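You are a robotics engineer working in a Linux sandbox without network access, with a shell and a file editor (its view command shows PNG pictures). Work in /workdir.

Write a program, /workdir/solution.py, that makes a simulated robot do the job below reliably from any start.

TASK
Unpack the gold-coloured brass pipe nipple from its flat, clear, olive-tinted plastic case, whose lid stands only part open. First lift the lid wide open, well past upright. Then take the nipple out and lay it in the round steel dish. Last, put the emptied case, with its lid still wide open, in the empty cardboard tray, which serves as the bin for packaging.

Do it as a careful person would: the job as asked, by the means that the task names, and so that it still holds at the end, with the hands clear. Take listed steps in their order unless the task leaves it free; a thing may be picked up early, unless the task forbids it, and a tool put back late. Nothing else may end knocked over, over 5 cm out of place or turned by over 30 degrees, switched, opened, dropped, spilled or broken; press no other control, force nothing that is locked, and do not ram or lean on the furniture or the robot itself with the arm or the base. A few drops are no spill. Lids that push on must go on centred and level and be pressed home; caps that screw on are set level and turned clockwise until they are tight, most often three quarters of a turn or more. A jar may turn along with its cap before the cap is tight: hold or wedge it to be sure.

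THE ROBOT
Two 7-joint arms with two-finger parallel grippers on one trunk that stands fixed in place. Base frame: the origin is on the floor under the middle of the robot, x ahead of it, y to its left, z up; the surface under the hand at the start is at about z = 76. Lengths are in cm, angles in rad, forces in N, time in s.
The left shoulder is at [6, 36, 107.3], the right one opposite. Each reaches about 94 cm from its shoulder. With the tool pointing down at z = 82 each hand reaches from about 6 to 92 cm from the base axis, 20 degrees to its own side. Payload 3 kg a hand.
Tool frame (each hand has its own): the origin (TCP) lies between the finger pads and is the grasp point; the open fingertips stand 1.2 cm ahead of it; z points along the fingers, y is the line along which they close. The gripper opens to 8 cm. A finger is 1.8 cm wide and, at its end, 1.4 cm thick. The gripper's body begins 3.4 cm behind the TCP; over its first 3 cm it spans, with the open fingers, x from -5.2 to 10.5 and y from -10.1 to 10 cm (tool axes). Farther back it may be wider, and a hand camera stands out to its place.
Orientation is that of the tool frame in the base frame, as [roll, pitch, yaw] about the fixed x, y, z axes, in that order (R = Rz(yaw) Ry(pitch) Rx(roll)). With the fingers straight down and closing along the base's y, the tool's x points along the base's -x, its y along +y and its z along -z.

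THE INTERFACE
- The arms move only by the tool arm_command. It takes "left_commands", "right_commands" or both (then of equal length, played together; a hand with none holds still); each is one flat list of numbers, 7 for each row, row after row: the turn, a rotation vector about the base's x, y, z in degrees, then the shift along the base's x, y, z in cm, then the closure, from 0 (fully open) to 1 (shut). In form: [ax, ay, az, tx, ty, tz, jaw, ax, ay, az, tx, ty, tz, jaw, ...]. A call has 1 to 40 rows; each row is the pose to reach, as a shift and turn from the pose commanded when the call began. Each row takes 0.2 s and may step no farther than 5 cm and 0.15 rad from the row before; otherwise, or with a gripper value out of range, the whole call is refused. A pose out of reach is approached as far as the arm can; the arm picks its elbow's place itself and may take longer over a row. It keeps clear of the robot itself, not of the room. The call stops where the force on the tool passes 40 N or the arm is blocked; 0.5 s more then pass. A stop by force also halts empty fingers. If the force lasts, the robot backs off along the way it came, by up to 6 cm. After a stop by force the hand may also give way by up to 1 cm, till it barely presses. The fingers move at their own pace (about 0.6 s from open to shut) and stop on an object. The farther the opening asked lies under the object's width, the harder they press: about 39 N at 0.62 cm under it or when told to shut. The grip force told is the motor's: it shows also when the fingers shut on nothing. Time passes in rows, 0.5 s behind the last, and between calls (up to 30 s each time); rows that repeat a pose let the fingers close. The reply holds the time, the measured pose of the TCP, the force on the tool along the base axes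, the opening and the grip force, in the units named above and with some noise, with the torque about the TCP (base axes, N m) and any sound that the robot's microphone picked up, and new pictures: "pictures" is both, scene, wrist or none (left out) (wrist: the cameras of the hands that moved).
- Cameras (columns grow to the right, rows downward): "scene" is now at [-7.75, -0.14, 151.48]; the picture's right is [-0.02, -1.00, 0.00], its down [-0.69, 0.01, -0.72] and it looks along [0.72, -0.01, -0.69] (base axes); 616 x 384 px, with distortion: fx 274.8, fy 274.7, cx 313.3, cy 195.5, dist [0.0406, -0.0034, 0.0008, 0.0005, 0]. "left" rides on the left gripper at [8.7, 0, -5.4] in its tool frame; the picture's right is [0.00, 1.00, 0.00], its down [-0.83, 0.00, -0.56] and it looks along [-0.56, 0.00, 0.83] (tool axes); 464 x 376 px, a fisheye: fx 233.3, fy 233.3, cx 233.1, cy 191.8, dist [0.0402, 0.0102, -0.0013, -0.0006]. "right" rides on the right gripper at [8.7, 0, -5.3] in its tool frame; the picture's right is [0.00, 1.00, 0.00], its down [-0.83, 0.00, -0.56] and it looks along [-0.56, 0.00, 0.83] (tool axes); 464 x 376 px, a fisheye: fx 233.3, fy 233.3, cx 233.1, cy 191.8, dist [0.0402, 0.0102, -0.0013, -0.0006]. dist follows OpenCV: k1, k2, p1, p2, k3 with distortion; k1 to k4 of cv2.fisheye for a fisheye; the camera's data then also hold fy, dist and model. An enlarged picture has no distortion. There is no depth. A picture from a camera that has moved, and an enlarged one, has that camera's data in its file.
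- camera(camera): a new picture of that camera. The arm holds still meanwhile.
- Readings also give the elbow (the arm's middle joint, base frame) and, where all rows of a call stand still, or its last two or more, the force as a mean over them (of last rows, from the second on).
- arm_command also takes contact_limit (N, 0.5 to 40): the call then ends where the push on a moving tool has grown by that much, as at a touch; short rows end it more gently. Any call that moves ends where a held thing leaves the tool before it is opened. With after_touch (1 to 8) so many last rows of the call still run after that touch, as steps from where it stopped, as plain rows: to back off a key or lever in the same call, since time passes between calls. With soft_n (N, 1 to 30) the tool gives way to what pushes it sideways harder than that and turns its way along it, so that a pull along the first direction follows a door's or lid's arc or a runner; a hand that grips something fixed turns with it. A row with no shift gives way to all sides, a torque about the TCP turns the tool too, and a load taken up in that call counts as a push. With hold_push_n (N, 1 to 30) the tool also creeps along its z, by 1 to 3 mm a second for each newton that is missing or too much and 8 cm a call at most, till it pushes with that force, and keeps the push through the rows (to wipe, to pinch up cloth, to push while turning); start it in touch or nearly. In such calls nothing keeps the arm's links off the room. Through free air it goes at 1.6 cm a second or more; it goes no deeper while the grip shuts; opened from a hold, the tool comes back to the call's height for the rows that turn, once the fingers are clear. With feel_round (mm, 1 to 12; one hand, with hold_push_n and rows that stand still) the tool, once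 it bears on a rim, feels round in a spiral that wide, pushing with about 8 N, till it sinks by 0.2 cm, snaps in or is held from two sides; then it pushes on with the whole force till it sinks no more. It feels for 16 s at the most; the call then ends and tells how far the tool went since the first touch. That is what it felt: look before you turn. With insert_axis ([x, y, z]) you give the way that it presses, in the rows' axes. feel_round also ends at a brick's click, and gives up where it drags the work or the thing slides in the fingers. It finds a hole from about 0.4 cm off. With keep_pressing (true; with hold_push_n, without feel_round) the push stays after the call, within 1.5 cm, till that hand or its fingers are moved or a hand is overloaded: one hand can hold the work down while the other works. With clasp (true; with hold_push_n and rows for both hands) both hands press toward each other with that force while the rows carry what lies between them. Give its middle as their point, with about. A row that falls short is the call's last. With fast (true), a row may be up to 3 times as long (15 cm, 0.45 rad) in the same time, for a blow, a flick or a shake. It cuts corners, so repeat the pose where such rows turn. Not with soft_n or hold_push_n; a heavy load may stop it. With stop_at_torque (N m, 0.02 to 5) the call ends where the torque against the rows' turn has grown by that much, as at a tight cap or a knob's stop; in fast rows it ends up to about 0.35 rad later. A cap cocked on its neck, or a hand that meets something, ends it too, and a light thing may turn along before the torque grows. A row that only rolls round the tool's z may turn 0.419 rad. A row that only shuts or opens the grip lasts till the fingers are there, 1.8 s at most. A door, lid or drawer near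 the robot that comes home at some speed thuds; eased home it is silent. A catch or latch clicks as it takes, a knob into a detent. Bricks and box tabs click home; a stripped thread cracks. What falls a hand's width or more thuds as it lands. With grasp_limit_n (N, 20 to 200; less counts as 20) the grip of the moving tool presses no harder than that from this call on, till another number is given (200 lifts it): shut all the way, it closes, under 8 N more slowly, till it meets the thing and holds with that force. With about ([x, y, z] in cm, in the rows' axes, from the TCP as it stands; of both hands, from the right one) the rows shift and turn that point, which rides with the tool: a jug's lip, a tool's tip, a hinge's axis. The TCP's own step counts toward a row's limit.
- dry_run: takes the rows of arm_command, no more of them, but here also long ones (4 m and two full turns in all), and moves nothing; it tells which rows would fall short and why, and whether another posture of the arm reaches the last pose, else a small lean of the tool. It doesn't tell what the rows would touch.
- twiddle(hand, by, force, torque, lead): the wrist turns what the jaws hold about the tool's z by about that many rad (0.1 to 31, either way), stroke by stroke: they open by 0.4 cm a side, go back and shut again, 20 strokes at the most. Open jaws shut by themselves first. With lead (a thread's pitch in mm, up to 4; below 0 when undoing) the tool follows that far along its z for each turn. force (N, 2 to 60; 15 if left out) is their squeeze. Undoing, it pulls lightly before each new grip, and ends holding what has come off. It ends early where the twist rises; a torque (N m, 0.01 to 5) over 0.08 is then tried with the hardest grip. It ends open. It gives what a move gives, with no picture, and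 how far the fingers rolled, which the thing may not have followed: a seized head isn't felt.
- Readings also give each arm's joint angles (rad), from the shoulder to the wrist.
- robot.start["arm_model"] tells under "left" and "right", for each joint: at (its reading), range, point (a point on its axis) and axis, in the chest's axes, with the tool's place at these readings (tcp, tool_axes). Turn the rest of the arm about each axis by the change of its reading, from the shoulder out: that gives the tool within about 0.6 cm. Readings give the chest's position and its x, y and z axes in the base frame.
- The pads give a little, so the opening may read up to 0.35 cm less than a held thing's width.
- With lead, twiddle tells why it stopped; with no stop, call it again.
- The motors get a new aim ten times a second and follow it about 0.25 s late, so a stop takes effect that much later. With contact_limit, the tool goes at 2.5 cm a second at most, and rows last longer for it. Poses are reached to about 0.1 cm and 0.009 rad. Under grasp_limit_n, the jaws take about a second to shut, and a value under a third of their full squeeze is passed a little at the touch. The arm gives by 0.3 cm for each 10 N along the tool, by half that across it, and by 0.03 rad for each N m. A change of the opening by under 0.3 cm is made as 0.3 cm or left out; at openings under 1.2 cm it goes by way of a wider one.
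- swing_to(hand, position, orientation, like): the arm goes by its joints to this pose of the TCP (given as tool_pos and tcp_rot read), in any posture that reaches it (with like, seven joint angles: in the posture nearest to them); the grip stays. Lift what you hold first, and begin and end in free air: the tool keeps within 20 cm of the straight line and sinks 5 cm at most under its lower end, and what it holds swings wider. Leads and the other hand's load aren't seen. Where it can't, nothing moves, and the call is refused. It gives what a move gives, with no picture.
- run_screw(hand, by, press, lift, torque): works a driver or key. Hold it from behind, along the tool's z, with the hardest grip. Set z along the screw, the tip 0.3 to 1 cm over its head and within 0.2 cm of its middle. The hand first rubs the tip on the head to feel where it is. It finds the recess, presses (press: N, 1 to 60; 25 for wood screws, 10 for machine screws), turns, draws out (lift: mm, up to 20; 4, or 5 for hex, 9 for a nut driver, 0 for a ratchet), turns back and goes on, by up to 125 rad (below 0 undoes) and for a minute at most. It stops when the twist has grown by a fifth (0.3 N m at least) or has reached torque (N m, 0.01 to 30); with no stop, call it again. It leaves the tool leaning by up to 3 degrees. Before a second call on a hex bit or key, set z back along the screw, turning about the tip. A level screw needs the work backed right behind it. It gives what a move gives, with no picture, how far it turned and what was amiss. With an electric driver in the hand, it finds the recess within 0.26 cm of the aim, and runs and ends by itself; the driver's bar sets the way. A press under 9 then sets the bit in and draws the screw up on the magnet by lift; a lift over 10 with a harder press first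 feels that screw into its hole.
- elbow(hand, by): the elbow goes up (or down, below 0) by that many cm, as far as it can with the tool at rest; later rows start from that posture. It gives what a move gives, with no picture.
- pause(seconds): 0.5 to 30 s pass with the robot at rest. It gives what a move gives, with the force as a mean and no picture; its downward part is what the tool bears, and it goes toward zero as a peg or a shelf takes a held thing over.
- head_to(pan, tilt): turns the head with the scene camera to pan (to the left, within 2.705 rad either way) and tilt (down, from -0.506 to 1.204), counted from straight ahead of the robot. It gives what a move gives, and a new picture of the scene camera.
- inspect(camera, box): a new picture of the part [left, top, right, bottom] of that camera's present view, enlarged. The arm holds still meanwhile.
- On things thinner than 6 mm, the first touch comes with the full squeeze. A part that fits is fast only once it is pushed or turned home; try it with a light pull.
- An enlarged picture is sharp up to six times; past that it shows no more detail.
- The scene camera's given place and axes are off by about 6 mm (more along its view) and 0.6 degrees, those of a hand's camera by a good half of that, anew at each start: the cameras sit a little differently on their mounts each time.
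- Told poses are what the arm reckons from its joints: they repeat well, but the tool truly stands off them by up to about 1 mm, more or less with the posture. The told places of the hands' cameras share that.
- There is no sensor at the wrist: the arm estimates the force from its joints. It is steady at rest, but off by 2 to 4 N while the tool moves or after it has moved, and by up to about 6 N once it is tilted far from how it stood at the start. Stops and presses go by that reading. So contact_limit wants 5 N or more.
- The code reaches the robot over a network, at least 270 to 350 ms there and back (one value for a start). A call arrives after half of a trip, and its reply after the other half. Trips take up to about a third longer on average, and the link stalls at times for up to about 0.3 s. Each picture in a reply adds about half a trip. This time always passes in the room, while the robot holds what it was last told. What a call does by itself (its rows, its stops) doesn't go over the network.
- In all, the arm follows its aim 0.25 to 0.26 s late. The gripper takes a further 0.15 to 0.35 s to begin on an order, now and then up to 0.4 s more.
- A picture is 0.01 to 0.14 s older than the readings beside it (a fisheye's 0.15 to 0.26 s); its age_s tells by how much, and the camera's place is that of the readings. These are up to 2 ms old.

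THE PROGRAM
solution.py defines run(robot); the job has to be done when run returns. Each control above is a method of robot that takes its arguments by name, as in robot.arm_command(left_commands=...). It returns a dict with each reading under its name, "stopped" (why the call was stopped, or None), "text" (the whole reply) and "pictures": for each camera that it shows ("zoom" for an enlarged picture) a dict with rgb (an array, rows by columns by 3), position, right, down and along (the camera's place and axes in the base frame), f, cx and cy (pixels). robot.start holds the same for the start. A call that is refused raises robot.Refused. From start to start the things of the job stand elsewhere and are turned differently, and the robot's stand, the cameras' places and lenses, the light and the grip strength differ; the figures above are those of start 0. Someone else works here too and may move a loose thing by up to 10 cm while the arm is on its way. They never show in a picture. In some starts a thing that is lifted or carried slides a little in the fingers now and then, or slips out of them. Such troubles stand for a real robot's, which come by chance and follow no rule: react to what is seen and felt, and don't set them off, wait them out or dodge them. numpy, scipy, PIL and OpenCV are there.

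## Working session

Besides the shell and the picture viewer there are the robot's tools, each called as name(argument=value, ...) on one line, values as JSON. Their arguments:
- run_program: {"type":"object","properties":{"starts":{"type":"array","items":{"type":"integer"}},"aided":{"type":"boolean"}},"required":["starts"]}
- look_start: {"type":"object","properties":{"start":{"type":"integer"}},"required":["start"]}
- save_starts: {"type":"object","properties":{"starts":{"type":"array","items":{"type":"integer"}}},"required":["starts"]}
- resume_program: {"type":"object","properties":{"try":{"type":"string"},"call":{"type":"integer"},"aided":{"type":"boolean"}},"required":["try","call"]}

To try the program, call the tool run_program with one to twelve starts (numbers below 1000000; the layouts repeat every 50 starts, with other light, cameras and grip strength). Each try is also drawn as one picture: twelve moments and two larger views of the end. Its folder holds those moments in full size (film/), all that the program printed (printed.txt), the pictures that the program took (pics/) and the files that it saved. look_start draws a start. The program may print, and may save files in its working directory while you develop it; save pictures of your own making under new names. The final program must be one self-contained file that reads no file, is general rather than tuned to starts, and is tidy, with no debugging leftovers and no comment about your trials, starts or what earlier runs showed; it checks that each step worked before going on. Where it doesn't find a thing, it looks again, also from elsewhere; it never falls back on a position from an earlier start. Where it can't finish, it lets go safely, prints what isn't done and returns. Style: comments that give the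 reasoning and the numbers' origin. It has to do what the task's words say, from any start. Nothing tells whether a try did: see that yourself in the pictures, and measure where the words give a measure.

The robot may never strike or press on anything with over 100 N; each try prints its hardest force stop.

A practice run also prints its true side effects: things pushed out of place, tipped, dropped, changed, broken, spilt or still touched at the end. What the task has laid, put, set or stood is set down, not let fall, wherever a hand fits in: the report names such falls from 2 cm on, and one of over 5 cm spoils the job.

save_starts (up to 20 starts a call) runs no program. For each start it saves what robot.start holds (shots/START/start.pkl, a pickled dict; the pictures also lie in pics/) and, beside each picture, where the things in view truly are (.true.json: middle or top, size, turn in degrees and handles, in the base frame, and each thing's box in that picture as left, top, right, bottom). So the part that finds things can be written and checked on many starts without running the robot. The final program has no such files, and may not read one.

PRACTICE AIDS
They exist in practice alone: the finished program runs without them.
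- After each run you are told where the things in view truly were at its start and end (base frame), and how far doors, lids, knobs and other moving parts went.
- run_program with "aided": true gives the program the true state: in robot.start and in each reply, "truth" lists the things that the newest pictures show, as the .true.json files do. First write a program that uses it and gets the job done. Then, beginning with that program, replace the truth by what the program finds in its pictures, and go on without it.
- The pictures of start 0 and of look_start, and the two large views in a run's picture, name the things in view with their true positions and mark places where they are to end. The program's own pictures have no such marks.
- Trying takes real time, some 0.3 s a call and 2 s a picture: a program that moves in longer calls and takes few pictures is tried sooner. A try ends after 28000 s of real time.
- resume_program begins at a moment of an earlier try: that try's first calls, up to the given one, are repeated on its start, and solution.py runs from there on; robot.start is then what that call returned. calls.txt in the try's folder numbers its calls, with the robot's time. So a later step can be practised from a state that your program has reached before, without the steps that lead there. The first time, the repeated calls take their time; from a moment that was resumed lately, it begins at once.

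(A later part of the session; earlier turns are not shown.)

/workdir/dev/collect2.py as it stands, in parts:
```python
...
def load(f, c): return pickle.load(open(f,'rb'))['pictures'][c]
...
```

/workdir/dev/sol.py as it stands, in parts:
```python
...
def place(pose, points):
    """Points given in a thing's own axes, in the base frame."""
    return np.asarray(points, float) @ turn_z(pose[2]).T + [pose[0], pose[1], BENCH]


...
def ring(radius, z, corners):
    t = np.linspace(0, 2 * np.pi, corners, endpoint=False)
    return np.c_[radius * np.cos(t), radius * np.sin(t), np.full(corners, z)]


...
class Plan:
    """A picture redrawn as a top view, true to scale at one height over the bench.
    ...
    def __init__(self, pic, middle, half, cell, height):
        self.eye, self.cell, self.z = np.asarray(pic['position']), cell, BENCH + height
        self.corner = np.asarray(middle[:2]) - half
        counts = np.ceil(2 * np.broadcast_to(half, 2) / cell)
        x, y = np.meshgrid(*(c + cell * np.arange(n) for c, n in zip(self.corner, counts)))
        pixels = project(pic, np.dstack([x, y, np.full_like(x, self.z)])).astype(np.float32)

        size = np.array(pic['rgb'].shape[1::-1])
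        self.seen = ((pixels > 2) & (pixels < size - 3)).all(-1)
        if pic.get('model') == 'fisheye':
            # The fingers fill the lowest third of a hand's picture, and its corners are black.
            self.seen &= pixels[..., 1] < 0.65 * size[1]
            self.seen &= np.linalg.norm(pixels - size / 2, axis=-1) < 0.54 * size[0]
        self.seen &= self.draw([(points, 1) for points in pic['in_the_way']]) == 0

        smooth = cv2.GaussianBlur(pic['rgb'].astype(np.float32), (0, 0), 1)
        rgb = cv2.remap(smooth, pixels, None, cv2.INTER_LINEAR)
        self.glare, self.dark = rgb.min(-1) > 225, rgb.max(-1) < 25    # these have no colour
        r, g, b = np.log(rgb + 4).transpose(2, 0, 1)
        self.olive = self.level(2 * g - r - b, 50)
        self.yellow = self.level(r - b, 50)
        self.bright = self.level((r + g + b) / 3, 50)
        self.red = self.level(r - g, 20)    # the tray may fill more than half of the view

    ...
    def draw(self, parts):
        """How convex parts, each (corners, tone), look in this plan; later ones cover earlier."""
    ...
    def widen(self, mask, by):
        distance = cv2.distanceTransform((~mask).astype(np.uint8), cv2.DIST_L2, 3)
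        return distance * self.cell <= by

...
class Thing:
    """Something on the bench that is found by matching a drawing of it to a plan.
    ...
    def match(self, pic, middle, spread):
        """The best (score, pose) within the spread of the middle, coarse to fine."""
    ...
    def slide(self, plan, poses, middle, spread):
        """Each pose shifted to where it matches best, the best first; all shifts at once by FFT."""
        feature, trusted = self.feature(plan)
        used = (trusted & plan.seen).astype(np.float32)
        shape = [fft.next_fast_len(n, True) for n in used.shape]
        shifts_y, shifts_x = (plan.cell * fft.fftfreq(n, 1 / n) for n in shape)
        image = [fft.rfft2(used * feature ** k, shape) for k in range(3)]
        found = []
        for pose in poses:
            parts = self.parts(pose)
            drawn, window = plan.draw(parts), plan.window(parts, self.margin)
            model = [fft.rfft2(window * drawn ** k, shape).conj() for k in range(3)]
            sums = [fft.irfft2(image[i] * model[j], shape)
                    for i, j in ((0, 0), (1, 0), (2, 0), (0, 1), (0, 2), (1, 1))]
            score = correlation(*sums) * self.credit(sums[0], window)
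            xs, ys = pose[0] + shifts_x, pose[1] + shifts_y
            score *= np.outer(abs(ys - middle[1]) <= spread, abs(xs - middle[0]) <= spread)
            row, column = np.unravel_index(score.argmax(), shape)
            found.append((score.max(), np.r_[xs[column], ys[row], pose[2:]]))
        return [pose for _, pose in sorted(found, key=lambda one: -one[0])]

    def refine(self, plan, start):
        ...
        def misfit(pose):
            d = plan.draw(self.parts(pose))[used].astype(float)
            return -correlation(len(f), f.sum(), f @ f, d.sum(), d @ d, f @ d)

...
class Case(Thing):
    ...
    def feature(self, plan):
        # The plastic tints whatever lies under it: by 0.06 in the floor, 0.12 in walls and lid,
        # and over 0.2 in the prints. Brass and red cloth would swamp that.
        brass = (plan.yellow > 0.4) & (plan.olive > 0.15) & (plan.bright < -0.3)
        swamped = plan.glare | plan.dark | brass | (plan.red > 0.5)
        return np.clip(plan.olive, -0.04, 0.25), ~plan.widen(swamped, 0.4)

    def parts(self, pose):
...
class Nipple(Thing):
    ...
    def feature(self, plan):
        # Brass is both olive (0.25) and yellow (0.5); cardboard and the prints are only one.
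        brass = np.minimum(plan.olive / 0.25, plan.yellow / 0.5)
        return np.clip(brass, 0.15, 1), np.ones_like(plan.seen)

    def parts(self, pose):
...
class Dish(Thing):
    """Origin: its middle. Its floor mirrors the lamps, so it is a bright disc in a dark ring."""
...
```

```bash
cd /workdir && cat dev/debug_tail.py && ls runs | tail -30 && cat runs/011_start24/trace.txt | cut -c1-200 | head -120
```

```text
# ======================= development wrapper (never part of the final file) =======================
import pickle, time
_run = run
_K = {}; _LOG = []; _TR = []; _CLK = [0]
def _truth(name):
    try:
        if name == 'case':
            l = _K['clear pliers case lid']; return np.r_[l['pivot'][:2], _K['clear pliers case']['yaw'] - 180, l['now']]
        if name == 'nipple': t = _K['pipe nipple']; return np.r_[t['centre'][:2], t['yaw']]
        if name == 'dish': return np.r_[_K['dish_top']['top'][:2], 0]
        if name == 'tray': t = _K['sold tray_top']; return np.r_[t['top'][:2], t['yaw']]
    except KeyError: return None
_match = Thing.match
def _m(self, pic, middle, spread):
    t0 = time.time(); s, p = _match(self, pic, middle, spread); t = _truth(self.name); d = None
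    if t is not None:
        d = p - t; d[2] = wrap(d[2], {'case': 360, 'dish': 1e-9}.get(self.name, 180))
    _TR.append(f"{_CLK[0]:.1f} SEE {self.name} {pic.get('model', 'zoom')} eye {np.round(pic['position'], 0)} spread {spread} score {s:.2f} pose {np.round(p, 1)} err {None if d is None else np.round(d, 2)} {time.time() - t0:.1f}s")
    _LOG.append(dict(name=self.name, pic=pic, middle=np.array(middle), spread=spread, score=s, pose=p.copy(), truth=t, clock=_CLK[0], all=dict(_K)))
    return s, p
Thing.match = _m
class _Spy:
    def __init__(s, r): s.r = r; s.start = r.start; s.Refused = r.Refused; s.note(r.start)
    def note(s, rep):
        _CLK[0] = rep.get('clock', _CLK[0])
        for t in rep.get('truth', []): _K[t['name'] + ('_top' if 'top' in t else '')] = t
    def __getattr__(s, n):
        def call(**kw):
            if n == 'arm_command' and '_HOOK' in globals(): _HOOK(s, kw)
            rep = getattr(s.r, n)(**kw); s.note(rep)
            if n == 'arm_command':
                h = 'left' if 'left_commands' in kw else 'right'
                _TR.append(f"{_CLK[0]:.1f} {h} rows {len(kw[h + '_commands']) // 7} lim {kw.get('contact_limit')} -> {rep[h + '_tool_pos']} yaw {wrap(np.degrees(rep[h + '_tcp_rot'][2]) - 180, 360):.0f} op {rep[h + '_opening']} F {rep[h + '_wrist_force']} {(rep['stopped'] or '')[:90]} {rep.get('sound', '')}")
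            return rep
        return call
def run(robot):
    np.set_printoptions(suppress=True)
    try: _run(_Spy(robot))
    finally:
        open('trace.txt', 'w').write('\n'.join(_TR) + '\n'); pickle.dump(_LOG, open('see.pkl', 'wb'))
003_start0
004_start0
005_start0
006_start0
007_start1
007_start2
007_start3
007_start4
007_start5
007_start6
008_start2
009_start10
009_start11
009_start12
009_start13
009_start14
009_start7
009_start8
009_start9
010_start15
011_start16
011_start17
011_start18
011_start19
011_start20
011_start21
011_start22
011_start23
011_start24
011_start25
3.3 left rows 5 lim None -> [50.0, 39.97, 104.97] yaw 0 op 8.01 F [0.0, -0.8, 0.3]  
6.1 right rows 10 lim None -> [50.0, -40.03, 105.03] yaw -0 op 8.01 F [0.3, -1.6, 1.4]  
6.1 SEE case zoom eye [ -8.   0. 150.] spread 27 score 0.68 pose [66.8 23.5 91.8 58.6] err [ 17.89  18.48  91.82 -12.44] 1.5s
6.1 SEE case zoom eye [ -8.   0. 150.] spread 27 score 0.89 pose [48.8  5.3  0.1 68.7] err [-0.13  0.27  0.08 -2.25] 2.2s
6.1 SEE case zoom eye [ -8.   0. 150.] spread 27 score 0.63 pose [ 66.3 -23.8 177.2 185.7] err [ 17.41 -28.77 177.2  114.7 ] 1.9s
6.1 SEE dish zoom eye [ -8.   0. 150.] spread 27 score 0.63 pose [43.6 52.8  0.1] err [ 0.52  1.14 -0.  ] 0.2s
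6.1 SEE dish zoom eye [ -8.   0. 150.] spread 27 score 0.26 pose [63.9 12.4  2.6] err [ 20.76 -39.26  -0.  ] 0.3s
6.1 SEE dish zoom eye [ -8.   0. 150.] spread 27 score 0.35 pose [ 72.5 -67.2   7.1] err [  29.38 -118.87   -0.  ] 0.3s
6.1 SEE tray zoom eye [ -8.   0. 150.] spread 27 score 0.70 pose [72.5 69.1 89.4] err [27.54 97.15 89.35] 0.1s
6.1 SEE tray zoom eye [ -8.   0. 150.] spread 27 score 0.98 pose [ 44.  -27.5  -0.3] err [-0.95  0.54 -0.29] 0.1s
6.1 SEE tray zoom eye [ -8.   0. 150.] spread 27 score 0.98 pose [ 44.1 -27.5  -0.3] err [-0.94  0.53 -0.25] 0.1s
15.0 left rows 12 lim None -> [44.64, 5.29, 98.04] yaw -0 op 8.01 F [1.4, -0.8, -0.3]  
15.0 SEE case fisheye eye [ 36.   5. 103.] spread 15 score 0.86 pose [48.7  4.4  0.6 70.1] err [-0.16 -0.56  0.65 -0.89] 0.6s
18.7 left rows 5 lim None -> [42.55, 4.39, 88.43] yaw 0 op 0.0 F [0.3, -0.2, -0.3]  
18.7 SEE case fisheye eye [34.  4. 94.] spread 15 score 0.76 pose [48.8  4.6  0.9 70. ] err [-0.14 -0.45  0.92 -1.01] 0.8s
21.2 left rows 3 lim None -> [42.56, 4.43, 88.59] yaw 1 op 0.0 F [0.5, 0.3, -0.7]  
30.2 left rows 40 lim 10.5 -> [53.64, 4.69, 81.08] yaw 1 op 0.0 F [-0.5, -0.6, 0.0]  
32.1 left rows 5 lim 10.5 -> [54.14, 4.62, 79.23] yaw 1 op 0.0 F [0.6, 0.1, 0.7]  
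33.5 left rows 3 lim None -> [54.14, 4.63, 84.97] yaw 1 op 0.0 F [-0.5, -0.6, -0.5]  
35.9 left rows 8 lim None -> [44.64, 4.53, 98.06] yaw 1 op 7.99 F [0.9, 0.6, -0.6]  
35.9 SEE case fisheye eye [ 36.   4. 103.] spread 15 score 0.92 pose [ 48.7   4.4   0.5 168.9] err [-0.16 -0.59  0.45  1.26] 2.0s
38.5 left rows 3 lim None -> [44.68, 4.29, 97.95] yaw 1 op 7.99 F [0.6, -0.5, 0.1]  
38.5 SEE nipple fisheye eye [ 36.   4. 103.] spread 15 score 0.96 pose [46.3  4.5 88.9] err [-0.41 -0.45 -1.06] 0.3s
44.0 left rows 19 lim None -> [46.24, 4.47, 84.03] yaw -91 op 4.18 F [-0.2, 0.0, -0.2]  
44.0 SEE nipple fisheye eye [46. 13. 89.] spread 15 score 0.91 pose [46.4  5.3 89.8] err [-0.27  0.43 -0.24] 0.8s
44.0 SEE case fisheye eye [46. 13. 89.] spread 15 score 0.83 pose [ 48.8   5.5   1.  162.5] err [-0.09  0.48  1.02 -5.11] 1.8s
46.8 left rows 3 lim None -> [46.49, 5.32, 84.03] yaw -90 op 4.18 F [1.4, -0.3, 0.4]  
51.9 left rows 21 lim 7.0 -> [46.45, 5.3, 78.86] yaw -91 op 4.18 F [0.4, 0.2, -0.6]  
54.4 left rows 8 lim None -> [44.74, 5.36, 78.82] yaw -90 op 3.39 F [-0.1, -1.6, -0.4]  
56.8 left rows 8 lim 7.0 -> [44.78, 5.3, 77.43] yaw -90 op 3.39 F [0.8, 0.2, 1.5] stopped in row 8 (left hand): the force on the tool changed by as much as was asked; the c 
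58.0 left rows 1 lim None -> [44.77, 5.32, 77.65] yaw -90 op 3.39 F [-0.5, 0.6, -0.8]  
59.4 left rows 1 lim None -> [44.77, 5.31, 77.64] yaw -90 op 2.57 F [-0.3, 0.6, -0.5]  
61.1 left rows 4 lim None -> [44.72, 5.34, 85.03] yaw -90 op 2.55 F [0.5, -1.0, -1.3]  
65.5 left rows 18 lim None -> [43.61, 52.91, 84.98] yaw -90 op 2.53 F [1.1, -1.1, -1.7]  
65.5 SEE dish fisheye eye [44. 62. 90.] spread 15 score 0.32 pose [42.1 51.1 -0.1] err [-1.02 -0.55  0.  ] 0.3s
68.4 left rows 7 lim None -> [43.65, 52.88, 97.98] yaw -90 op 2.53 F [0.8, 0.0, -1.6]  
68.4 SEE dish fisheye eye [ 44.  62. 103.] spread 25 score 0.55 pose [42.7 52.1  7.6] err [-0.45  0.41  0.  ] 0.2s
71.3 left rows 7 lim None -> [42.63, 52.09, 85.1] yaw -90 op 2.53 F [0.7, 0.2, -1.9]  
71.3 SEE dish fisheye eye [43. 61. 90.] spread 15 score 0.33 pose [43.4 51.6  5.7] err [ 0.27 -0.07  0.  ] 0.2s
74.1 left rows 7 lim None -> [42.61, 52.08, 97.9] yaw -90 op 2.53 F [0.9, -0.2, -1.5]  
74.1 SEE dish fisheye eye [ 43.  61. 103.] spread 25 score 0.53 pose [42.7 52.   3.4] err [-0.37  0.34 -0.  ] 0.1s
77.1 left rows 7 lim None -> [42.78, 52.07, 85.03] yaw -90 op 2.53 F [0.8, -1.1, -0.8]  
77.1 SEE dish fisheye eye [43. 61. 90.] spread 15 score 0.33 pose [43.4 51.6 -0.1] err [ 0.26 -0.12  0.  ] 0.1s
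79.9 left rows 7 lim None -> [42.83, 51.99, 97.96] yaw -90 op 2.53 F [0.0, -0.4, -0.6]  
79.9 SEE dish fisheye eye [ 43.  61. 103.] spread 25 score 0.51 pose [42.6 52.   5.4] err [-0.49  0.34  0.  ] 0.1s
82.8 left rows 7 lim None -> [42.56, 52.03, 85.01] yaw -90 op 2.53 F [0.4, -0.6, -0.8]  
82.8 SEE dish fisheye eye [43. 61. 90.] spread 15 score 0.33 pose [43.4 51.6  4.1] err [ 0.27 -0.1   0.  ] 0.2s
85.6 left rows 7 lim None -> [42.53, 52.08, 97.98] yaw -90 op 2.53 F [0.0, 0.4, -1.7]  
85.6 SEE dish fisheye eye [ 43.  61. 103.] spread 25 score 0.51 pose [42.7 52.1  4.1] err [-0.37  0.36  0.  ] 0.1s
88.5 left rows 7 lim None -> [42.75, 52.07, 85.05] yaw -90 op 2.53 F [0.9, -0.7, -0.3]  
88.5 SEE dish fisheye eye [43. 61. 90.] spread 15 score 0.31 pose [43.4 51.6  0.6] err [ 0.29 -0.11  0.  ] 0.1s
91.4 left rows 7 lim None -> [42.72, 52.01, 98.03] yaw -90 op 2.53 F [0.2, 0.0, -2.1]  
91.4 SEE dish fisheye eye [ 43.  61. 103.] spread 25 score 0.55 pose [42.7 52.1  2.9] err [-0.41  0.36 -0.  ] 0.1s
93.2 left rows 1 lim None -> [42.73, 52.0, 98.01] yaw -90 op 2.53 F [-0.9, -0.4, -2.3]  
95.5 left rows 7 lim None -> [42.76, 52.17, 85.05] yaw -90 op 2.53 F [-0.5, -0.2, -0.2]  
95.5 SEE dish fisheye eye [43. 61. 90.] spread 15 score 0.34 pose [43.4 51.6  1.3] err [ 0.27 -0.15  0.  ] 0.1s
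98.3 left rows 7 lim None -> [42.7, 52.15, 97.93] yaw -90 op 2.53 F [0.8, -1.1, -1.3]  
98.3 SEE dish fisheye eye [ 43.  61. 103.] spread 25 score 0.53 pose [42.7 52.   6.6] err [-0.44  0.33  0.  ] 0.1s
101.3 left rows 7 lim None -> [42.67, 52.02, 85.01] yaw -90 op 2.53 F [0.2, -0.8, -0.4]  
101.3 SEE dish fisheye eye [43. 61. 90.] spread 15 score 0.34 pose [43.4 51.6  3.8] err [ 0.33 -0.13 -0.  ] 0.1s
104.2 left rows 7 lim None -> [42.62, 51.95, 97.99] yaw -90 op 2.53 F [0.4, -0.4, -0.5]  
104.2 SEE dish fisheye eye [ 43.  61. 103.] spread 25 score 0.53 pose [42.7 52.1  2.5] err [-0.4   0.37 -0.  ] 0.1s
107.1 left rows 7 lim None -> [42.77, 52.13, 85.06] yaw -90 op 2.53 F [0.7, -0.1, -0.6]  
107.1 SEE dish fisheye eye [43. 61. 90.] spread 15 score 0.34 pose [43.4 51.6  0.1] err [ 0.27 -0.1   0.  ] 0.1s
110.0 left rows 7 lim None -> [42.76, 52.13, 97.92] yaw -90 op 2.53 F [0.6, 0.0, -1.4]  
110.0 SEE dish fisheye eye [ 43.  61. 103.] spread 25 score 0.52 pose [42.7 52.   4. ] err [-0.42  0.35 -0.  ] 0.2s
113.0 left rows 7 lim None -> [42.64, 52.03, 85.02] yaw -90 op 2.53 F [0.3, 0.5, -1.4]  
113.0 SEE dish fisheye eye [43. 61. 90.] spread 15 score 0.34 pose [43.4 51.6  1.2] err [ 0.27 -0.15 -0.  ] 0.1s
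115.8 left rows 7 lim None -> [42.62, 52.03, 98.01] yaw -90 op 2.53 F [0.4, -0.9, -1.8]  
115.8 SEE dish fisheye eye [ 43.  61. 103.] spread 25 score 0.53 pose [42.7 52.1  1.3] err [-0.41  0.35 -0.  ] 0.1s
118.7 left rows 7 lim None -> [42.76, 52.07, 85.02] yaw -90 op 2.53 F [1.1, -0.3, -0.2]  
118.7 SEE dish fisheye eye [43. 61. 90.] spread 15 score 0.32 pose [43.4 51.6 -0.4] err [ 0.28 -0.14 -0.  ] 0.2s
121.8 left rows 7 lim None -> [42.72, 52.08, 98.0] yaw -90 op 2.53 F [0.9, 0.2, -1.4]  
121.8 SEE dish fisheye eye [ 43.  61. 103.] spread 25 score 0.52 pose [42.7 52.   4.1] err [-0.45  0.33  0.  ] 0.1s
123.5 left rows 1 lim None -> [42.74, 52.09, 97.95] yaw -90 op 2.53 F [1.1, -0.5, -0.8]  
125.7 left rows 7 lim None -> [42.68, 52.01, 85.07] yaw -90 op 2.53 F [-0.5, -0.3, -1.2]  
125.7 SEE dish fisheye eye [43. 61. 90.] spread 15 score 0.35 pose [43.4 51.6  8.9] err [ 0.28 -0.13  0.  ] 0.2s
128.6 left rows 7 lim None -> [42.62, 52.0, 97.98] yaw -90 op 2.53 F [0.9, -0.4, -2.6]  
128.6 SEE dish fisheye eye [ 43.  61. 103.] spread 25 score 0.52 pose [42.7 52.   1.6] err [-0.4   0.34  0.  ] 0.1s
131.4 left rows 7 lim None -> [42.73, 52.08, 84.98] yaw -90 op 2.53 F [-0.2, -1.1, -1.0]  
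131.4 SEE dish fisheye eye [43. 61. 90.] spread 15 score 0.34 pose [43.4 51.6  5.8] err [ 0.25 -0.13 -0.  ] 0.1s
134.2 left rows 7 lim None -> [42.71, 52.05, 97.92] yaw -90 op 2.53 F [0.2, -0.4, -1.8]  
134.2 SEE dish fisheye eye [ 43.  61. 103.] spread 25 score 0.52 pose [42.7 52.   4.5] err [-0.43  0.33 -0.  ] 0.1s
137.1 left rows 7 lim None -> [42.71, 52.06, 85.11] yaw -90 op 2.51 F [-0.5, -1.1, -0.9]  
137.1 SEE dish fisheye eye [43. 61. 90.] spread 15 score 0.33 pose [43.3 51.6  7.7] err [ 0.24 -0.12  0.  ] 0.1s
139.9 left rows 7 lim None -> [42.66, 51.99, 97.95] yaw -90 op 2.51 F [0.6, 1.0, -1.9]  
139.9 SEE dish fisheye eye [ 43.  61. 103.] spread 25 score 0.53 pose [42.7 52.1  3.5] err [-0.37  0.37 -0.  ] 0.1s
142.7 left rows 7 lim None -> [42.72, 52.12, 85.0] yaw -90 op 2.51 F [0.9, -1.1, -0.6]  
142.7 SEE dish fisheye eye [43. 61. 90.] spread 15 score 0.34 pose [43.3 51.6  2.8] err [ 0.22 -0.08  0.  ] 0.1s
145.5 left rows 7 lim None -> [42.78, 52.1, 97.98] yaw -90 op 2.51 F [0.6, -0.3, -1.3]  
145.5 SEE dish fisheye eye [ 43.  61. 103.] spread 25 score 0.54 pose [42.7 52.  -1.8] err [-0.42  0.34  0.  ] 0.1s
148.3 left rows 7 lim None -> [42.7, 52.08, 85.02] yaw -90 op 2.53 F [0.7, 0.0, 0.1]  
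148.3 SEE dish fisheye eye [43. 61. 90.] spread 15 score 0.35 pose [43.4 51.5  1. ] err [ 0.31 -0.15 -0.  ] 0.1s
151.2 left rows 7 lim None -> [42.64, 52.06, 98.0] yaw -90 op 2.53 F [-0.4, 0.3, -1.5]  
151.2 SEE dish fisheye eye [ 43.  61. 103.] spread 25 score 0.53 pose [42.7 52.  -0.8] err [-0.39  0.33 -0.  ] 0.1s
152.8 left rows 1 lim None -> [42.66, 52.07, 98.0] yaw -90 op 2.53 F [-0.4, 0.3, -1.2]  
155.1 left rows 7 lim None -> [42.72, 52.03, 85.04] yaw -90 op 2.53 F [1.4, -0.5, -1.0]  
155.1 SEE dish fisheye eye [43. 61. 90.] spread 15 score 0.35 pose [43.4 51.6  8. ] err [ 0.26 -0.12  0.  ] 0.1s
158.0 left rows 7 lim None -> [42.67, 51.96, 98.0] yaw -90 op 2.53 F [1.1, -0.6, -1.7]  
158.0 SEE dish fisheye eye [ 43.  61. 103.] spread 25 score 0.51 pose [42.7 52.1  3.7] err [-0.43  0.36  0.  ] 0.1s
160.9 left rows 7 lim None -> [42.71, 52.08, 84.98] yaw -90 op 2.53 F [0.7, -0.5, -1.3]  
160.9 SEE dish fisheye eye [43. 61. 90.] spread 15 score 0.35 pose [43.4 51.6  1.5] err [ 0.3  -0.13  0.  ] 0.1s
163.7 left rows 7 lim None -> [42.73, 52.1, 97.92] yaw -90 op 2.53 F [0.0, 0.3, -1.6]  
163.7 SEE dish fisheye eye [ 43.  61. 103.] spread 25 score 0.51 pose [42.8 52.1  6.8] err [-0.33  0.36 -0.  ] 0.1s
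166.5 left rows 7 lim None -> [42.73, 52.07, 85.09] yaw -90 op 2.51 F [0.9, 0.1, -0.7]  
166.5 SEE dish fisheye eye [43. 61. 90.] spread 15 score 0.33 pose [43.4 51.5  2.7] err [ 0.28 -0.2   0.  ] 0.1s
169.4 left rows 7 lim None -> [42.75, 52.11, 97.98] yaw -90 op 2.49 F [0.2, -0.2, -1.5]  
169.4 SEE dish fisheye eye [ 43.  61. 103.] spread 25 score 0.55 pose [42.7 52.1  4. ] err [-0.41  0.37 -0.  ] 0.1s
172.2 left rows 7 lim None -> [42.71, 52.1, 85.04] yaw -90 op 2.49 F [0.2, 0.4, -0.7]  
172.2 SEE dish fisheye eye [43. 61. 90.] spread 15 score 0.34 pose [43.4 51.6 -2.1] err [ 0.26 -0.14 -0.  ] 0.1s
175.1 left rows 7 lim None -> [42.67, 52.01, 97.99] yaw -90 op 2.49 F [0.3, -0.8, -3.0]  
175.1 SEE dish fisheye eye [ 43.  61. 103.] spread 25 score 0.53 pose [42.7 52.1  2.8] err [-0.43  0.37 -0.  ] 0.1s
178.0 left rows 7 lim None -> [42.7, 52.08, 84.99] yaw -90 op 2.49 F [-0.1, 0.3, -0.2]  
178.0 SEE dish fisheye eye [43. 61. 90.] spread 15 score 0.33 pose [43.4 51.6 -0. ] err [ 0.29 -0.14  0.  ] 0.1s
180.9 left rows 7 lim None -> [42.68, 52.06, 97.95] yaw -90 op 2.49 F [0.8, 0.1, -1.6]  
180.9 SEE dish fisheye eye [ 43.  61. 103.] spread 25 score 0.52 pose [42.7 52.   2.4] err [-0.41  0.29 -0.  ] 0.1s
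182.5 left rows 1 lim None -> [42.69, 52.07, 97.96] yaw -90 op 2.49 F [0.6, 0.0, -1.3]  
184.8 left rows 7 lim None -> [42.64, 52.0, 84.97] yaw -90 op 2.49 F [0.7, 0.1, -0.9]  
184.8 SEE dish fisheye eye [43. 61. 90.] spread 15 score 0.35 pose [43.4 51.6 -1.2] err [ 0.28 -0.09 -0.  ] 0.1s
187.6 left rows 7 lim None -> [42.67, 51.96, 98.04] yaw -90 op 2.46 F [0.1, -0.6, -2.5]  
```

```bash
cd /workdir && cat > dev/v_dish.py <<'EOF'
import sys, pickle, glob, numpy as np, cv2
sys.path.insert(0,'dev')
import sol
from sol import *
def tile(e):
    pic=e['pic']; d=Dish()
    im=cv2.resize(pic['rgb'],(464,376))
    pl=Plan(pic,e['pose'],12,0.064,d.level)
    f,t=d.feature(pl)
    v=np.dstack([(f*0.5+0.5)*255]*3); v[~(t&pl.seen)]*=[1,0.3,0.3]
    v=cv2.resize(v.astype(np.uint8),(376,376))
    out=np.hstack([im,v]); out=np.ascontiguousarray(out)
    cv2.putText(out,f"{e['score']:.2f}",(5,25),0,0.8,(255,0,0),2)
    return out
rows=[]
for r,idx in [a.split(':') for a in sys.argv[1:]]:
    L=[e for e in pickle.load(open(f'runs/{r}/see.pkl','rb')) if e['name']=='dish']
    rows.append(tile(L[int(idx)]))
while len(rows)%2: rows.append(rows[0]*0)
cv2.imwrite('dev/out.png',np.vstack([np.hstack(rows[i:i+2]) for i in range(0,len(rows),2)])[...,::-1])
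EOF
python dev/v_dish.py 011_start24:0 011_start24:3 011_start24:4 011_start24:5 011_start17:3 011_start17:4; grep SEE runs/011_start17/trace.txt | cut -c1-170
```

```text
6.6 SEE case zoom eye [ -8.   0. 150.] spread 27 score 0.59 pose [69.5 22.6 88.6 86.9] err [15.56 17.55 88.56 15.9 ] 1.0s
6.6 SEE case zoom eye [ -8.   0. 150.] spread 27 score 0.87 pose [55.7  6.3  0.8 69.4] err [ 1.81  1.26  0.83 -1.59] 0.8s
6.6 SEE case zoom eye [ -8.   0. 150.] spread 27 score 0.63 pose [ 69.  -22.  171.8 120.2] err [ 15.08 -27.   171.76  49.18] 0.9s
6.6 SEE dish zoom eye [ -8.   0. 150.] spread 27 score 0.74 pose [47.8 29.2  4.6] err [2.17 1.79 0.  ] 0.1s
6.6 SEE dish zoom eye [ -8.   0. 150.] spread 27 score 0.48 pose [68.4 10.3 42.5] err [ 22.83 -17.1    0.  ] 0.1s
6.6 SEE dish zoom eye [ -8.   0. 150.] spread 27 score 0.35 pose [ 27.4 -32.8   0.8] err [-18.16 -60.25   0.  ] 0.1s
6.6 SEE tray zoom eye [ -8.   0. 150.] spread 27 score 0.51 pose [79.1 71.1 90.3] err [ 29.14  99.14 -89.69] 0.1s
6.6 SEE tray zoom eye [ -8.   0. 150.] spread 27 score 0.96 pose [ 51.2 -26.7  -0. ] err [ 1.18  1.34 -0.02] 0.1s
6.6 SEE tray zoom eye [ -8.   0. 150.] spread 27 score 0.97 pose [ 51.2 -26.7  -0. ] err [ 1.21  1.33 -0.01] 0.1s
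14.4 SEE case fisheye eye [ 43.   6. 103.] spread 15 score 0.89 pose [54.2  4.9  0.2 69. ] err [ 0.27 -0.07  0.25 -1.97] 1.3s
18.1 SEE case fisheye eye [40.  5. 93.] spread 15 score 0.78 pose [54.1  4.9  0.8 71. ] err [ 0.22 -0.12  0.8   0.04] 0.6s
35.0 SEE case fisheye eye [ 42.   5. 103.] spread 15 score 0.91 pose [ 54.2   4.8   0.5 173.8] err [ 0.3  -0.2   0.5   5.76] 0.7s
37.6 SEE nipple fisheye eye [ 42.   5. 103.] spread 15 score 0.93 pose [51.7  4.9 88.9] err [-0.   -0.03 -1.13] 0.3s
43.0 SEE nipple fisheye eye [52. 13. 89.] spread 15 score 0.94 pose [51.7  5.1 89.8] err [ 0.03  0.22 -0.15] 0.2s
43.0 SEE case fisheye eye [52. 13. 89.] spread 15 score 0.89 pose [ 54.2   4.9 360.4 174.3] err [ 0.32 -0.13  0.4   6.31] 0.4s
62.4 SEE dish fisheye eye [48. 38. 90.] spread 15 score 0.43 pose [45.6 27.5  2.2] err [-0.04  0.15  0.  ] 0.1s
65.2 SEE dish fisheye eye [ 48.  37. 103.] spread 25 score 0.70 pose [45.5 27.6  7.2] err [-0.12  0.23  0.  ] 0.2s
68.1 SEE dish fisheye eye [46. 36. 90.] spread 15 score 0.58 pose [45.5 26.7  2.9] err [-0.06 -0.65  0.  ] 0.1s
81.4 SEE nipple fisheye eye [ 46.  35. 103.] spread 15 score 0.68 pose [57.5  9.8 89. ] err [ 11.87 -16.59  -3.96] 0.2s
83.1 SEE nipple fisheye eye [ 46.  35. 103.] spread 25 score 0.68 pose [57.8 10.2 64.9] err [ 12.24 -16.19 -28.11] 0.5s
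86.5 SEE nipple fisheye eye [ 58.  19. 103.] spread 15 score 0.76 pose [45.1 26.7 91.7] err [-0.46  0.34 -1.29] 0.2s
89.7 SEE nipple fisheye eye [ 45.  35. 103.] spread 15 score 0.66 pose [57.3  9.7 80.5] err [ 11.71 -16.68 -12.48] 0.3s
91.5 SEE nipple fisheye eye [ 45.  35. 103.] spread 25 score 0.57 pose [ 57.2   9.3 -17.9] err [ 11.62 -17.13  69.09] 0.4s
97.8 SEE nipple zoom eye [ -8.   0. 150.] spread 27 score 0.96 pose [47.7 28.3 90.2] err [ 2.07  1.93 -2.84] 0.4s
97.8 SEE nipple zoom eye [ -8.   0. 150.] spread 27 score 0.95 pose [47.7 28.4 89. ] err [ 2.08  1.98 -3.97] 0.3s
97.8 SEE nipple zoom eye [ -8.   0. 150.] spread 27 score 0.55 pose [ 70.3 -19.4  87. ] err [ 24.73 -45.76  -6.  ] 0.5s
102.5 SEE nipple fisheye eye [ 39.  29. 103.] spread 15 score 0.96 pose [45.9 26.1 92.6] err [ 0.35 -0.26 -0.4 ] 0.2s
104.6 SEE nipple fisheye eye [ 38.  26. 103.] spread 15 score 0.93 pose [46.  26.2 92.8] err [ 0.39 -0.19 -0.19] 0.2s
104.6 SEE dish fisheye eye [ 38.  26. 103.] spread 15 score 0.72 pose [45.9 27.3  3.4] err [ 0.34 -0.07  0.  ] 0.1s
111.5 SEE case fisheye eye [ 42.   5. 103.] spread 15 score 0.92 pose [ 54.3   4.9   0.3 174.1] err [ 0.28 -0.02  0.27  5.78] 0.7s
115.6 SEE tray fisheye eye [ 43. -27. 103.] spread 15 score 0.92 pose [ 49.5 -28.2 180.5] err [-0.49 -0.23  0.47] 0.1s
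115.6 SEE tray zoom eye [ -8.   0. 150.] spread 5 score 0.96 pose [ 51.2 -26.6  -0.4] err [ 1.16  1.36 -0.35] 0.1s
121.7 SEE case fisheye eye [50. -4. 95.] spread 15 score 0.91 pose [ 54.4   5.    0.7 175.4] err [0.38 0.1  0.66 7.15] 0.5s
141.9 SEE tray zoom eye [-10.  -2. 150.] spread 15 score 0.94 pose [ 49.4 -28.2  -0. ] err [-0.64 -0.24 -0.01] 0.1s
156.4 SEE case fisheye eye [ 42. -24. 103.] spread 15 score 0.85 pose [ 50.4 -28.5 269.6 172.6] err [ 0.16 -0.25 -0.38  2.6 ] 0.6s
159.1 SEE tray fisheye eye [ 41. -28. 103.] spread 15 score 0.81 pose [ 50.1 -28.4   0.3] err [ 0.12 -0.37  0.33] 0.1s
```

View /workdir/dev/out.png

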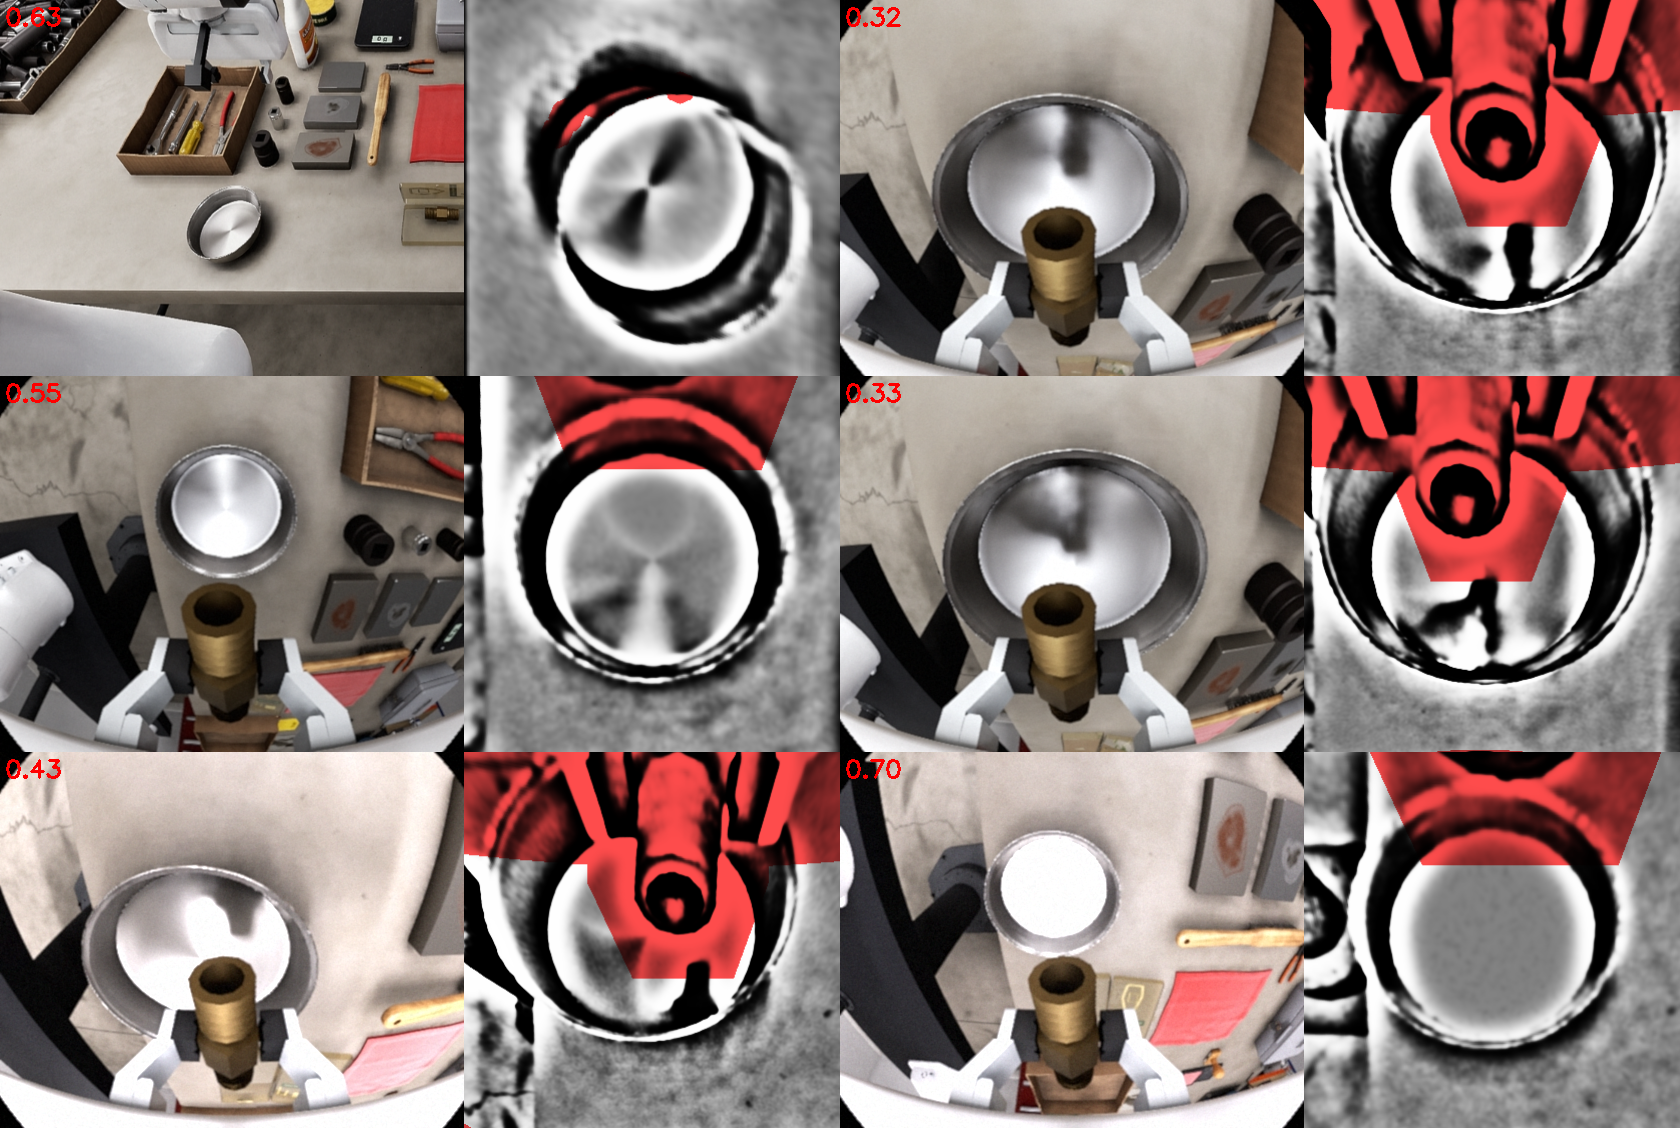

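```bash
cd /workdir && cat > dev/v_any.py <<'EOF'
import sys, pickle, glob, numpy as np, cv2
sys.path.insert(0,'dev')
import sol
from sol import *
K=dict(case=Case,nipple=Nipple,dish=Dish,tray=Tray)
def tile(e, at):
    pic=e['pic']; d=K[e['name']]()
    im=cv2.resize(pic['rgb'],(464,376))
    pose = e['truth'] if at=='t' else e['pose']
    pl=Plan(pic,pose,d.reach,d.reach/188,d.level)
    f,t=d.feature(pl)
    f=(f-f.min())/(np.ptp(f)+1e-9)
    v=np.dstack([f*255]*3); v[~(t&pl.seen)]=v[~(t&pl.seen)]*[0.6,0.3,0.3]+[90,0,0]
    dr=pl.draw(d.parts(pose)); ed=cv2.Canny((dr*255).astype(np.uint8),20,40)>0
    v[ed]=[0,255,0]
    v=cv2.resize(v.astype(np.uint8),(376,376))[::-1]
    out=np.hstack([im,v]); out=np.ascontiguousarray(out)
    cv2.putText(out,f"{e['score']:.2f}",(5,25),0,0.8,(255,0,0),2)
    return out
rows=[]
for r,name,idx,at in [a.split(':') for a in sys.argv[1:]]:
    L=[e for e in pickle.load(open(f'runs/{r}/see.pkl','rb')) if e['name']==name]
    rows.append(tile(L[int(idx)],at))
while len(rows)%2: rows.append(rows[0]*0)
cv2.imwrite('dev/out.png',np.vstack([np.hstack(rows[i:i+2]) for i in range(0,len(rows),2)])[...,::-1])
EOF
python dev/v_any.py 011_start17:nipple:2:t 011_start17:nipple:2:p 011_start17:nipple:4:t 011_start17:nipple:10:t
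```

```text
(no output)
```

View /workdir/dev/out.png

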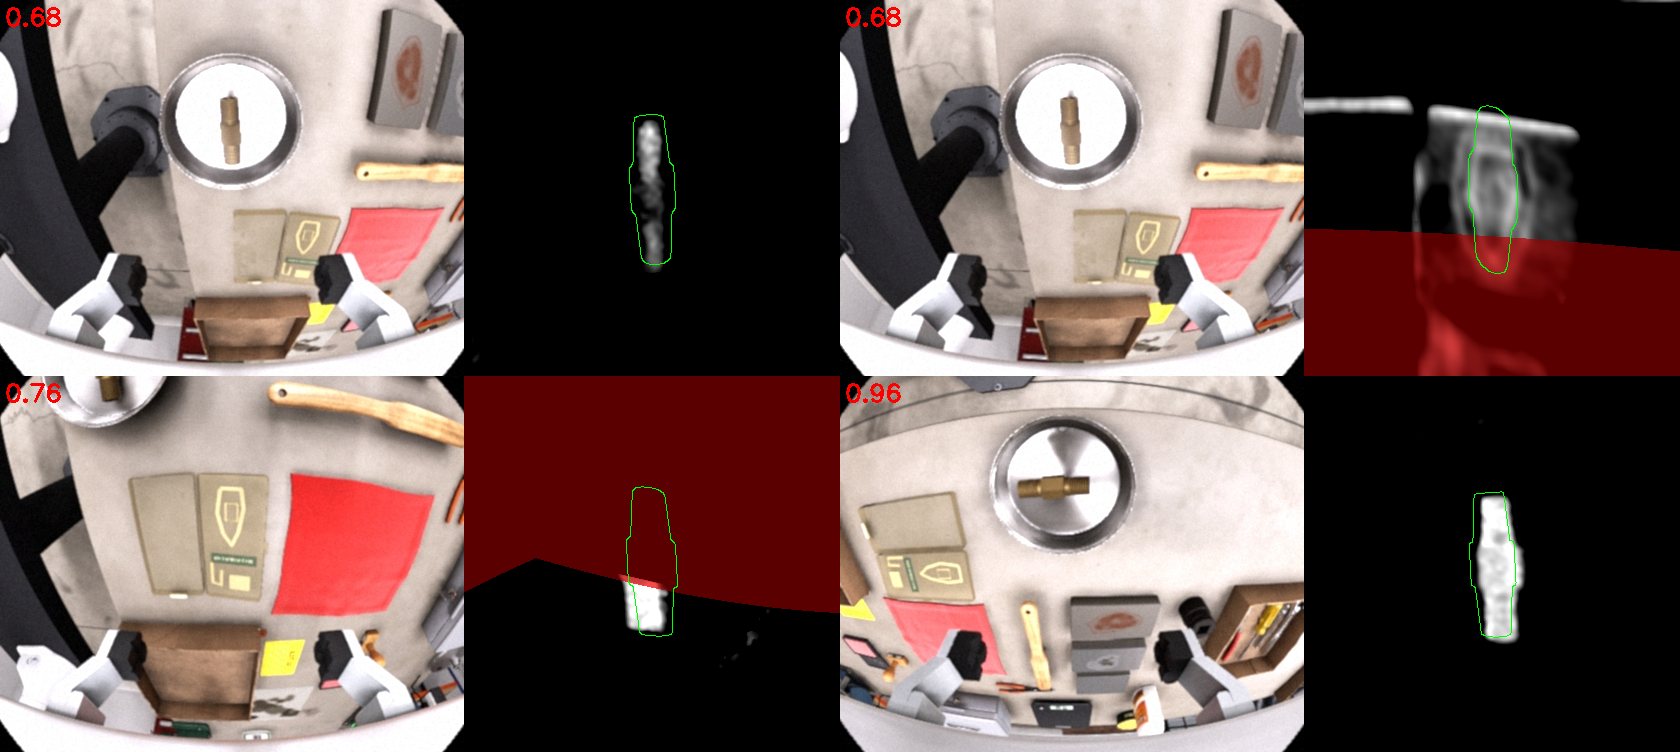

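```bash
cd /workdir && cat > dev/t_dish.py <<'EOF'
import sys, pickle, glob, numpy as np, cv2
sys.path.insert(0,'dev')
import sol
from sol import *
from multiprocessing import Pool
class DishB(Dish):
    margin=1.0
    SIG=1.2; WALL=0.5; RIM=7.4; T=0.15
    def feature(self, plan):
        edges = plan.bright - cv2.GaussianBlur(plan.bright, (0, 0), self.SIG / plan.cell)
        return np.tanh(edges / self.T), ~plan.widen(plan.yellow > 0.3, 1.0)
    def parts(self, pose):
        return [(place(pose, np.vstack([ring(self.RIM,4.2,32), ring(6.5,0,32)])),1)]
    def sketch(self, plan, pose):
        outside, = self.parts(pose)
        d = plan.draw([(place(pose, ring(self.RIM,4.2,32)),1)])*plan.draw([(place(pose, ring(6.4,0.5,32)),1)]) - self.WALL*plan.draw([outside])
        return np.tanh((d-cv2.GaussianBlur(d,(0,0),self.SIG/plan.cell))/self.T)
def patch():
    import inspect, textwrap
    for n in ('slide','refine'):
        src=textwrap.dedent(inspect.getsource(getattr(Thing,n)))
        src=src.replace('plan.draw(parts)','self.sketch(plan, pose)').replace('plan.draw(self.parts(pose))','self.sketch(plan, pose)')
        g=dict(vars(sol)); exec(src,g); setattr(Thing,n,g[n])
    Thing.sketch=lambda s,plan,pose: plan.draw(s.parts(pose))
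patch()
def looks():
    out=[]
    for f in sorted(glob.glob('runs/01*/see.pkl')):
        L=pickle.load(open(f,'rb')); n=0; seen=set()
        for e in L:
            if id(e['pic']) in seen or e['clock']>135: continue
            t=e['all'].get('dish_top')
            if t is None: continue
            if e['name']=='dish':
                n+=1
                if n>6: continue
            elif e['pic'].get('model')!='fisheye': continue
            seen.add(id(e['pic']))
            out.append((f[5:-8],e,np.array(t['top'][:2])))
    return out
LK=looks()
def one(a):
    i,cfg=a; run,e,t=LK[i]
    d=Dish() if cfg is None else DishB()
    for k,v in (cfg or {}).items(): setattr(d,k,v)
    pic=e['pic']; mid=e['middle']; sp=e['spread']
    tr=None
    if e['name']=='dish' and abs(t-mid).max()<sp:
        s,p=d.match(pic,mid,sp); tr=(s,*(p[:2]-t))
    # false: hide the real one
    pic2=dict(pic); pic2['in_the_way']=pic['in_the_way']+[place((*t,0),np.vstack([ring(9,0,16),ring(9,5,16)]))]
    s,p=d.match(pic2,mid,max(sp,25))
    return tr,(s,*p[:2])
if __name__=='__main__':
    cfgs=eval(sys.argv[1])
    with Pool(2) as P:
        for cfg in cfgs:
            R=P.map(one,[(i,cfg) for i in range(len(LK))])
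            print(cfg)
            for kind,sel in (('head',lambda e:e['pic'].get('model')!='fisheye'),('low',lambda e:e['pic'].get('model')=='fisheye' and e['pic']['position'][2]<96),('high',lambda e:e['pic'].get('model')=='fisheye' and e['pic']['position'][2]>=96)):
                T=np.array([r[0] for r,(_,e,_) in zip(R,LK) if sel(e) and r[0]]); F=np.array([r[1] for r,(_,e,_) in zip(R,LK) if sel(e)])
                print(f'  {kind:5s} true n{len(T)} min {np.sort(T[:,0])[:3].round(2)} med {np.median(T[:,0]):.2f} errmax {np.hypot(T[:,1],T[:,2]).max():.2f} errmed {np.median(np.hypot(T[:,1],T[:,2])):.2f} | false n{len(F)} max {np.sort(F[:,0])[-3:].round(2)} at {F[F[:,0].argmax(),1:].round(0)}')
EOF
time OMP_NUM_THREADS=1 python dev/t_dish.py "[None, {}, dict(SIG=0.8), dict(SIG=2.0), dict(SIG=2.0,WALL=0.3), dict(SIG=1.2,WALL=0.3)]"
```

```text
None
  head  true n13 min [0.58 0.58 0.58] med 0.64 errmax 2.82 errmed 1.25 | false n33 max [0.47 0.48 0.5 ] at [70.  4.]
  low   true n14 min [0.32 0.33 0.43] med 0.57 errmax 1.16 errmed 0.45 | false n46 max [0.44 0.46 0.47] at [34.  0.]
  high  true n2 min [0.55 0.7 ] med 0.62 errmax 0.61 errmed 0.44 | false n87 max [0.44 0.46 0.47] at [30. 10.]
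{}
  head  true n13 min [0.47 0.48 0.48] med 0.55 errmax 1.92 errmed 1.11 | false n33 max [0.32 0.37 0.37] at [46. 29.]
  low   true n14 min [0.27 0.38 0.4 ] med 0.51 errmax 0.84 errmed 0.59 | false n46 max [0.34 0.39 0.41] at [35. -2.]
  high  true n2 min [0.52 0.65] med 0.59 errmax 0.75 errmed 0.70 | false n87 max [0.35 0.36 0.38] at [56. 13.]
{'SIG': 0.8}
  head  true n13 min [0.35 0.36 0.36] med 0.45 errmax 1.91 errmed 1.13 | false n33 max [0.29 0.29 0.31] at [46. 27.]
  low   true n14 min [0.25 0.29 0.3 ] med 0.46 errmax 0.77 errmed 0.57 | false n46 max [0.3  0.32 0.35] at [35. -2.]
  high  true n2 min [0.23 0.56] med 0.40 errmax 22.66 errmed 11.64 | false n87 max [0.3  0.3  0.32] at [ 55. -10.]
{'SIG': 2.0}
  head  true n13 min [0.53 0.56 0.58] med 0.61 errmax 1.92 errmed 1.15 | false n33 max [0.45 0.45 0.46] at [ 49. -51.]
  low   true n14 min [0.29 0.42 0.44] med 0.54 errmax 1.10 errmed 0.53 | false n46 max [0.5  0.5  0.52] at [35. -1.]
  high  true n2 min [0.62 0.72] med 0.67 errmax 0.67 errmed 0.66 | false n87 max [0.45 0.45 0.54] at [ 61. -21.]
{'SIG': 2.0, 'WALL': 0.3}
  head  true n13 min [0.53 0.58 0.58] med 0.63 errmax 2.00 errmed 1.15 | false n33 max [0.47 0.48 0.5 ] at [ 52. -50.]
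  low   true n14 min [0.31 0.43 0.44] med 0.53 errmax 1.15 errmed 0.67 | false n46 max [0.47 0.51 0.52] at [35. -1.]
  high  true n2 min [0.65 0.74] med 0.70 errmax 0.63 errmed 0.53 | false n87 max [0.49 0.49 0.49] at [29. 11.]
{'SIG': 1.2, 'WALL': 0.3}
  head  true n13 min [0.46 0.48 0.48] med 0.58 errmax 1.90 errmed 1.11 | false n33 max [0.34 0.35 0.41] at [46. 28.]
  low   true n14 min [0.3 0.4 0.4] med 0.52 errmax 0.97 errmed 0.60 | false n46 max [0.4  0.41 0.44] at [35. -2.]
  high  true n2 min [0.56 0.66] med 0.61 errmax 0.62 errmed 0.61 | false n87 max [0.36 0.37 0.38] at [ 55. -10.]
real	2m52.620s
user	5m37.393s
sys	0m0.306s
```

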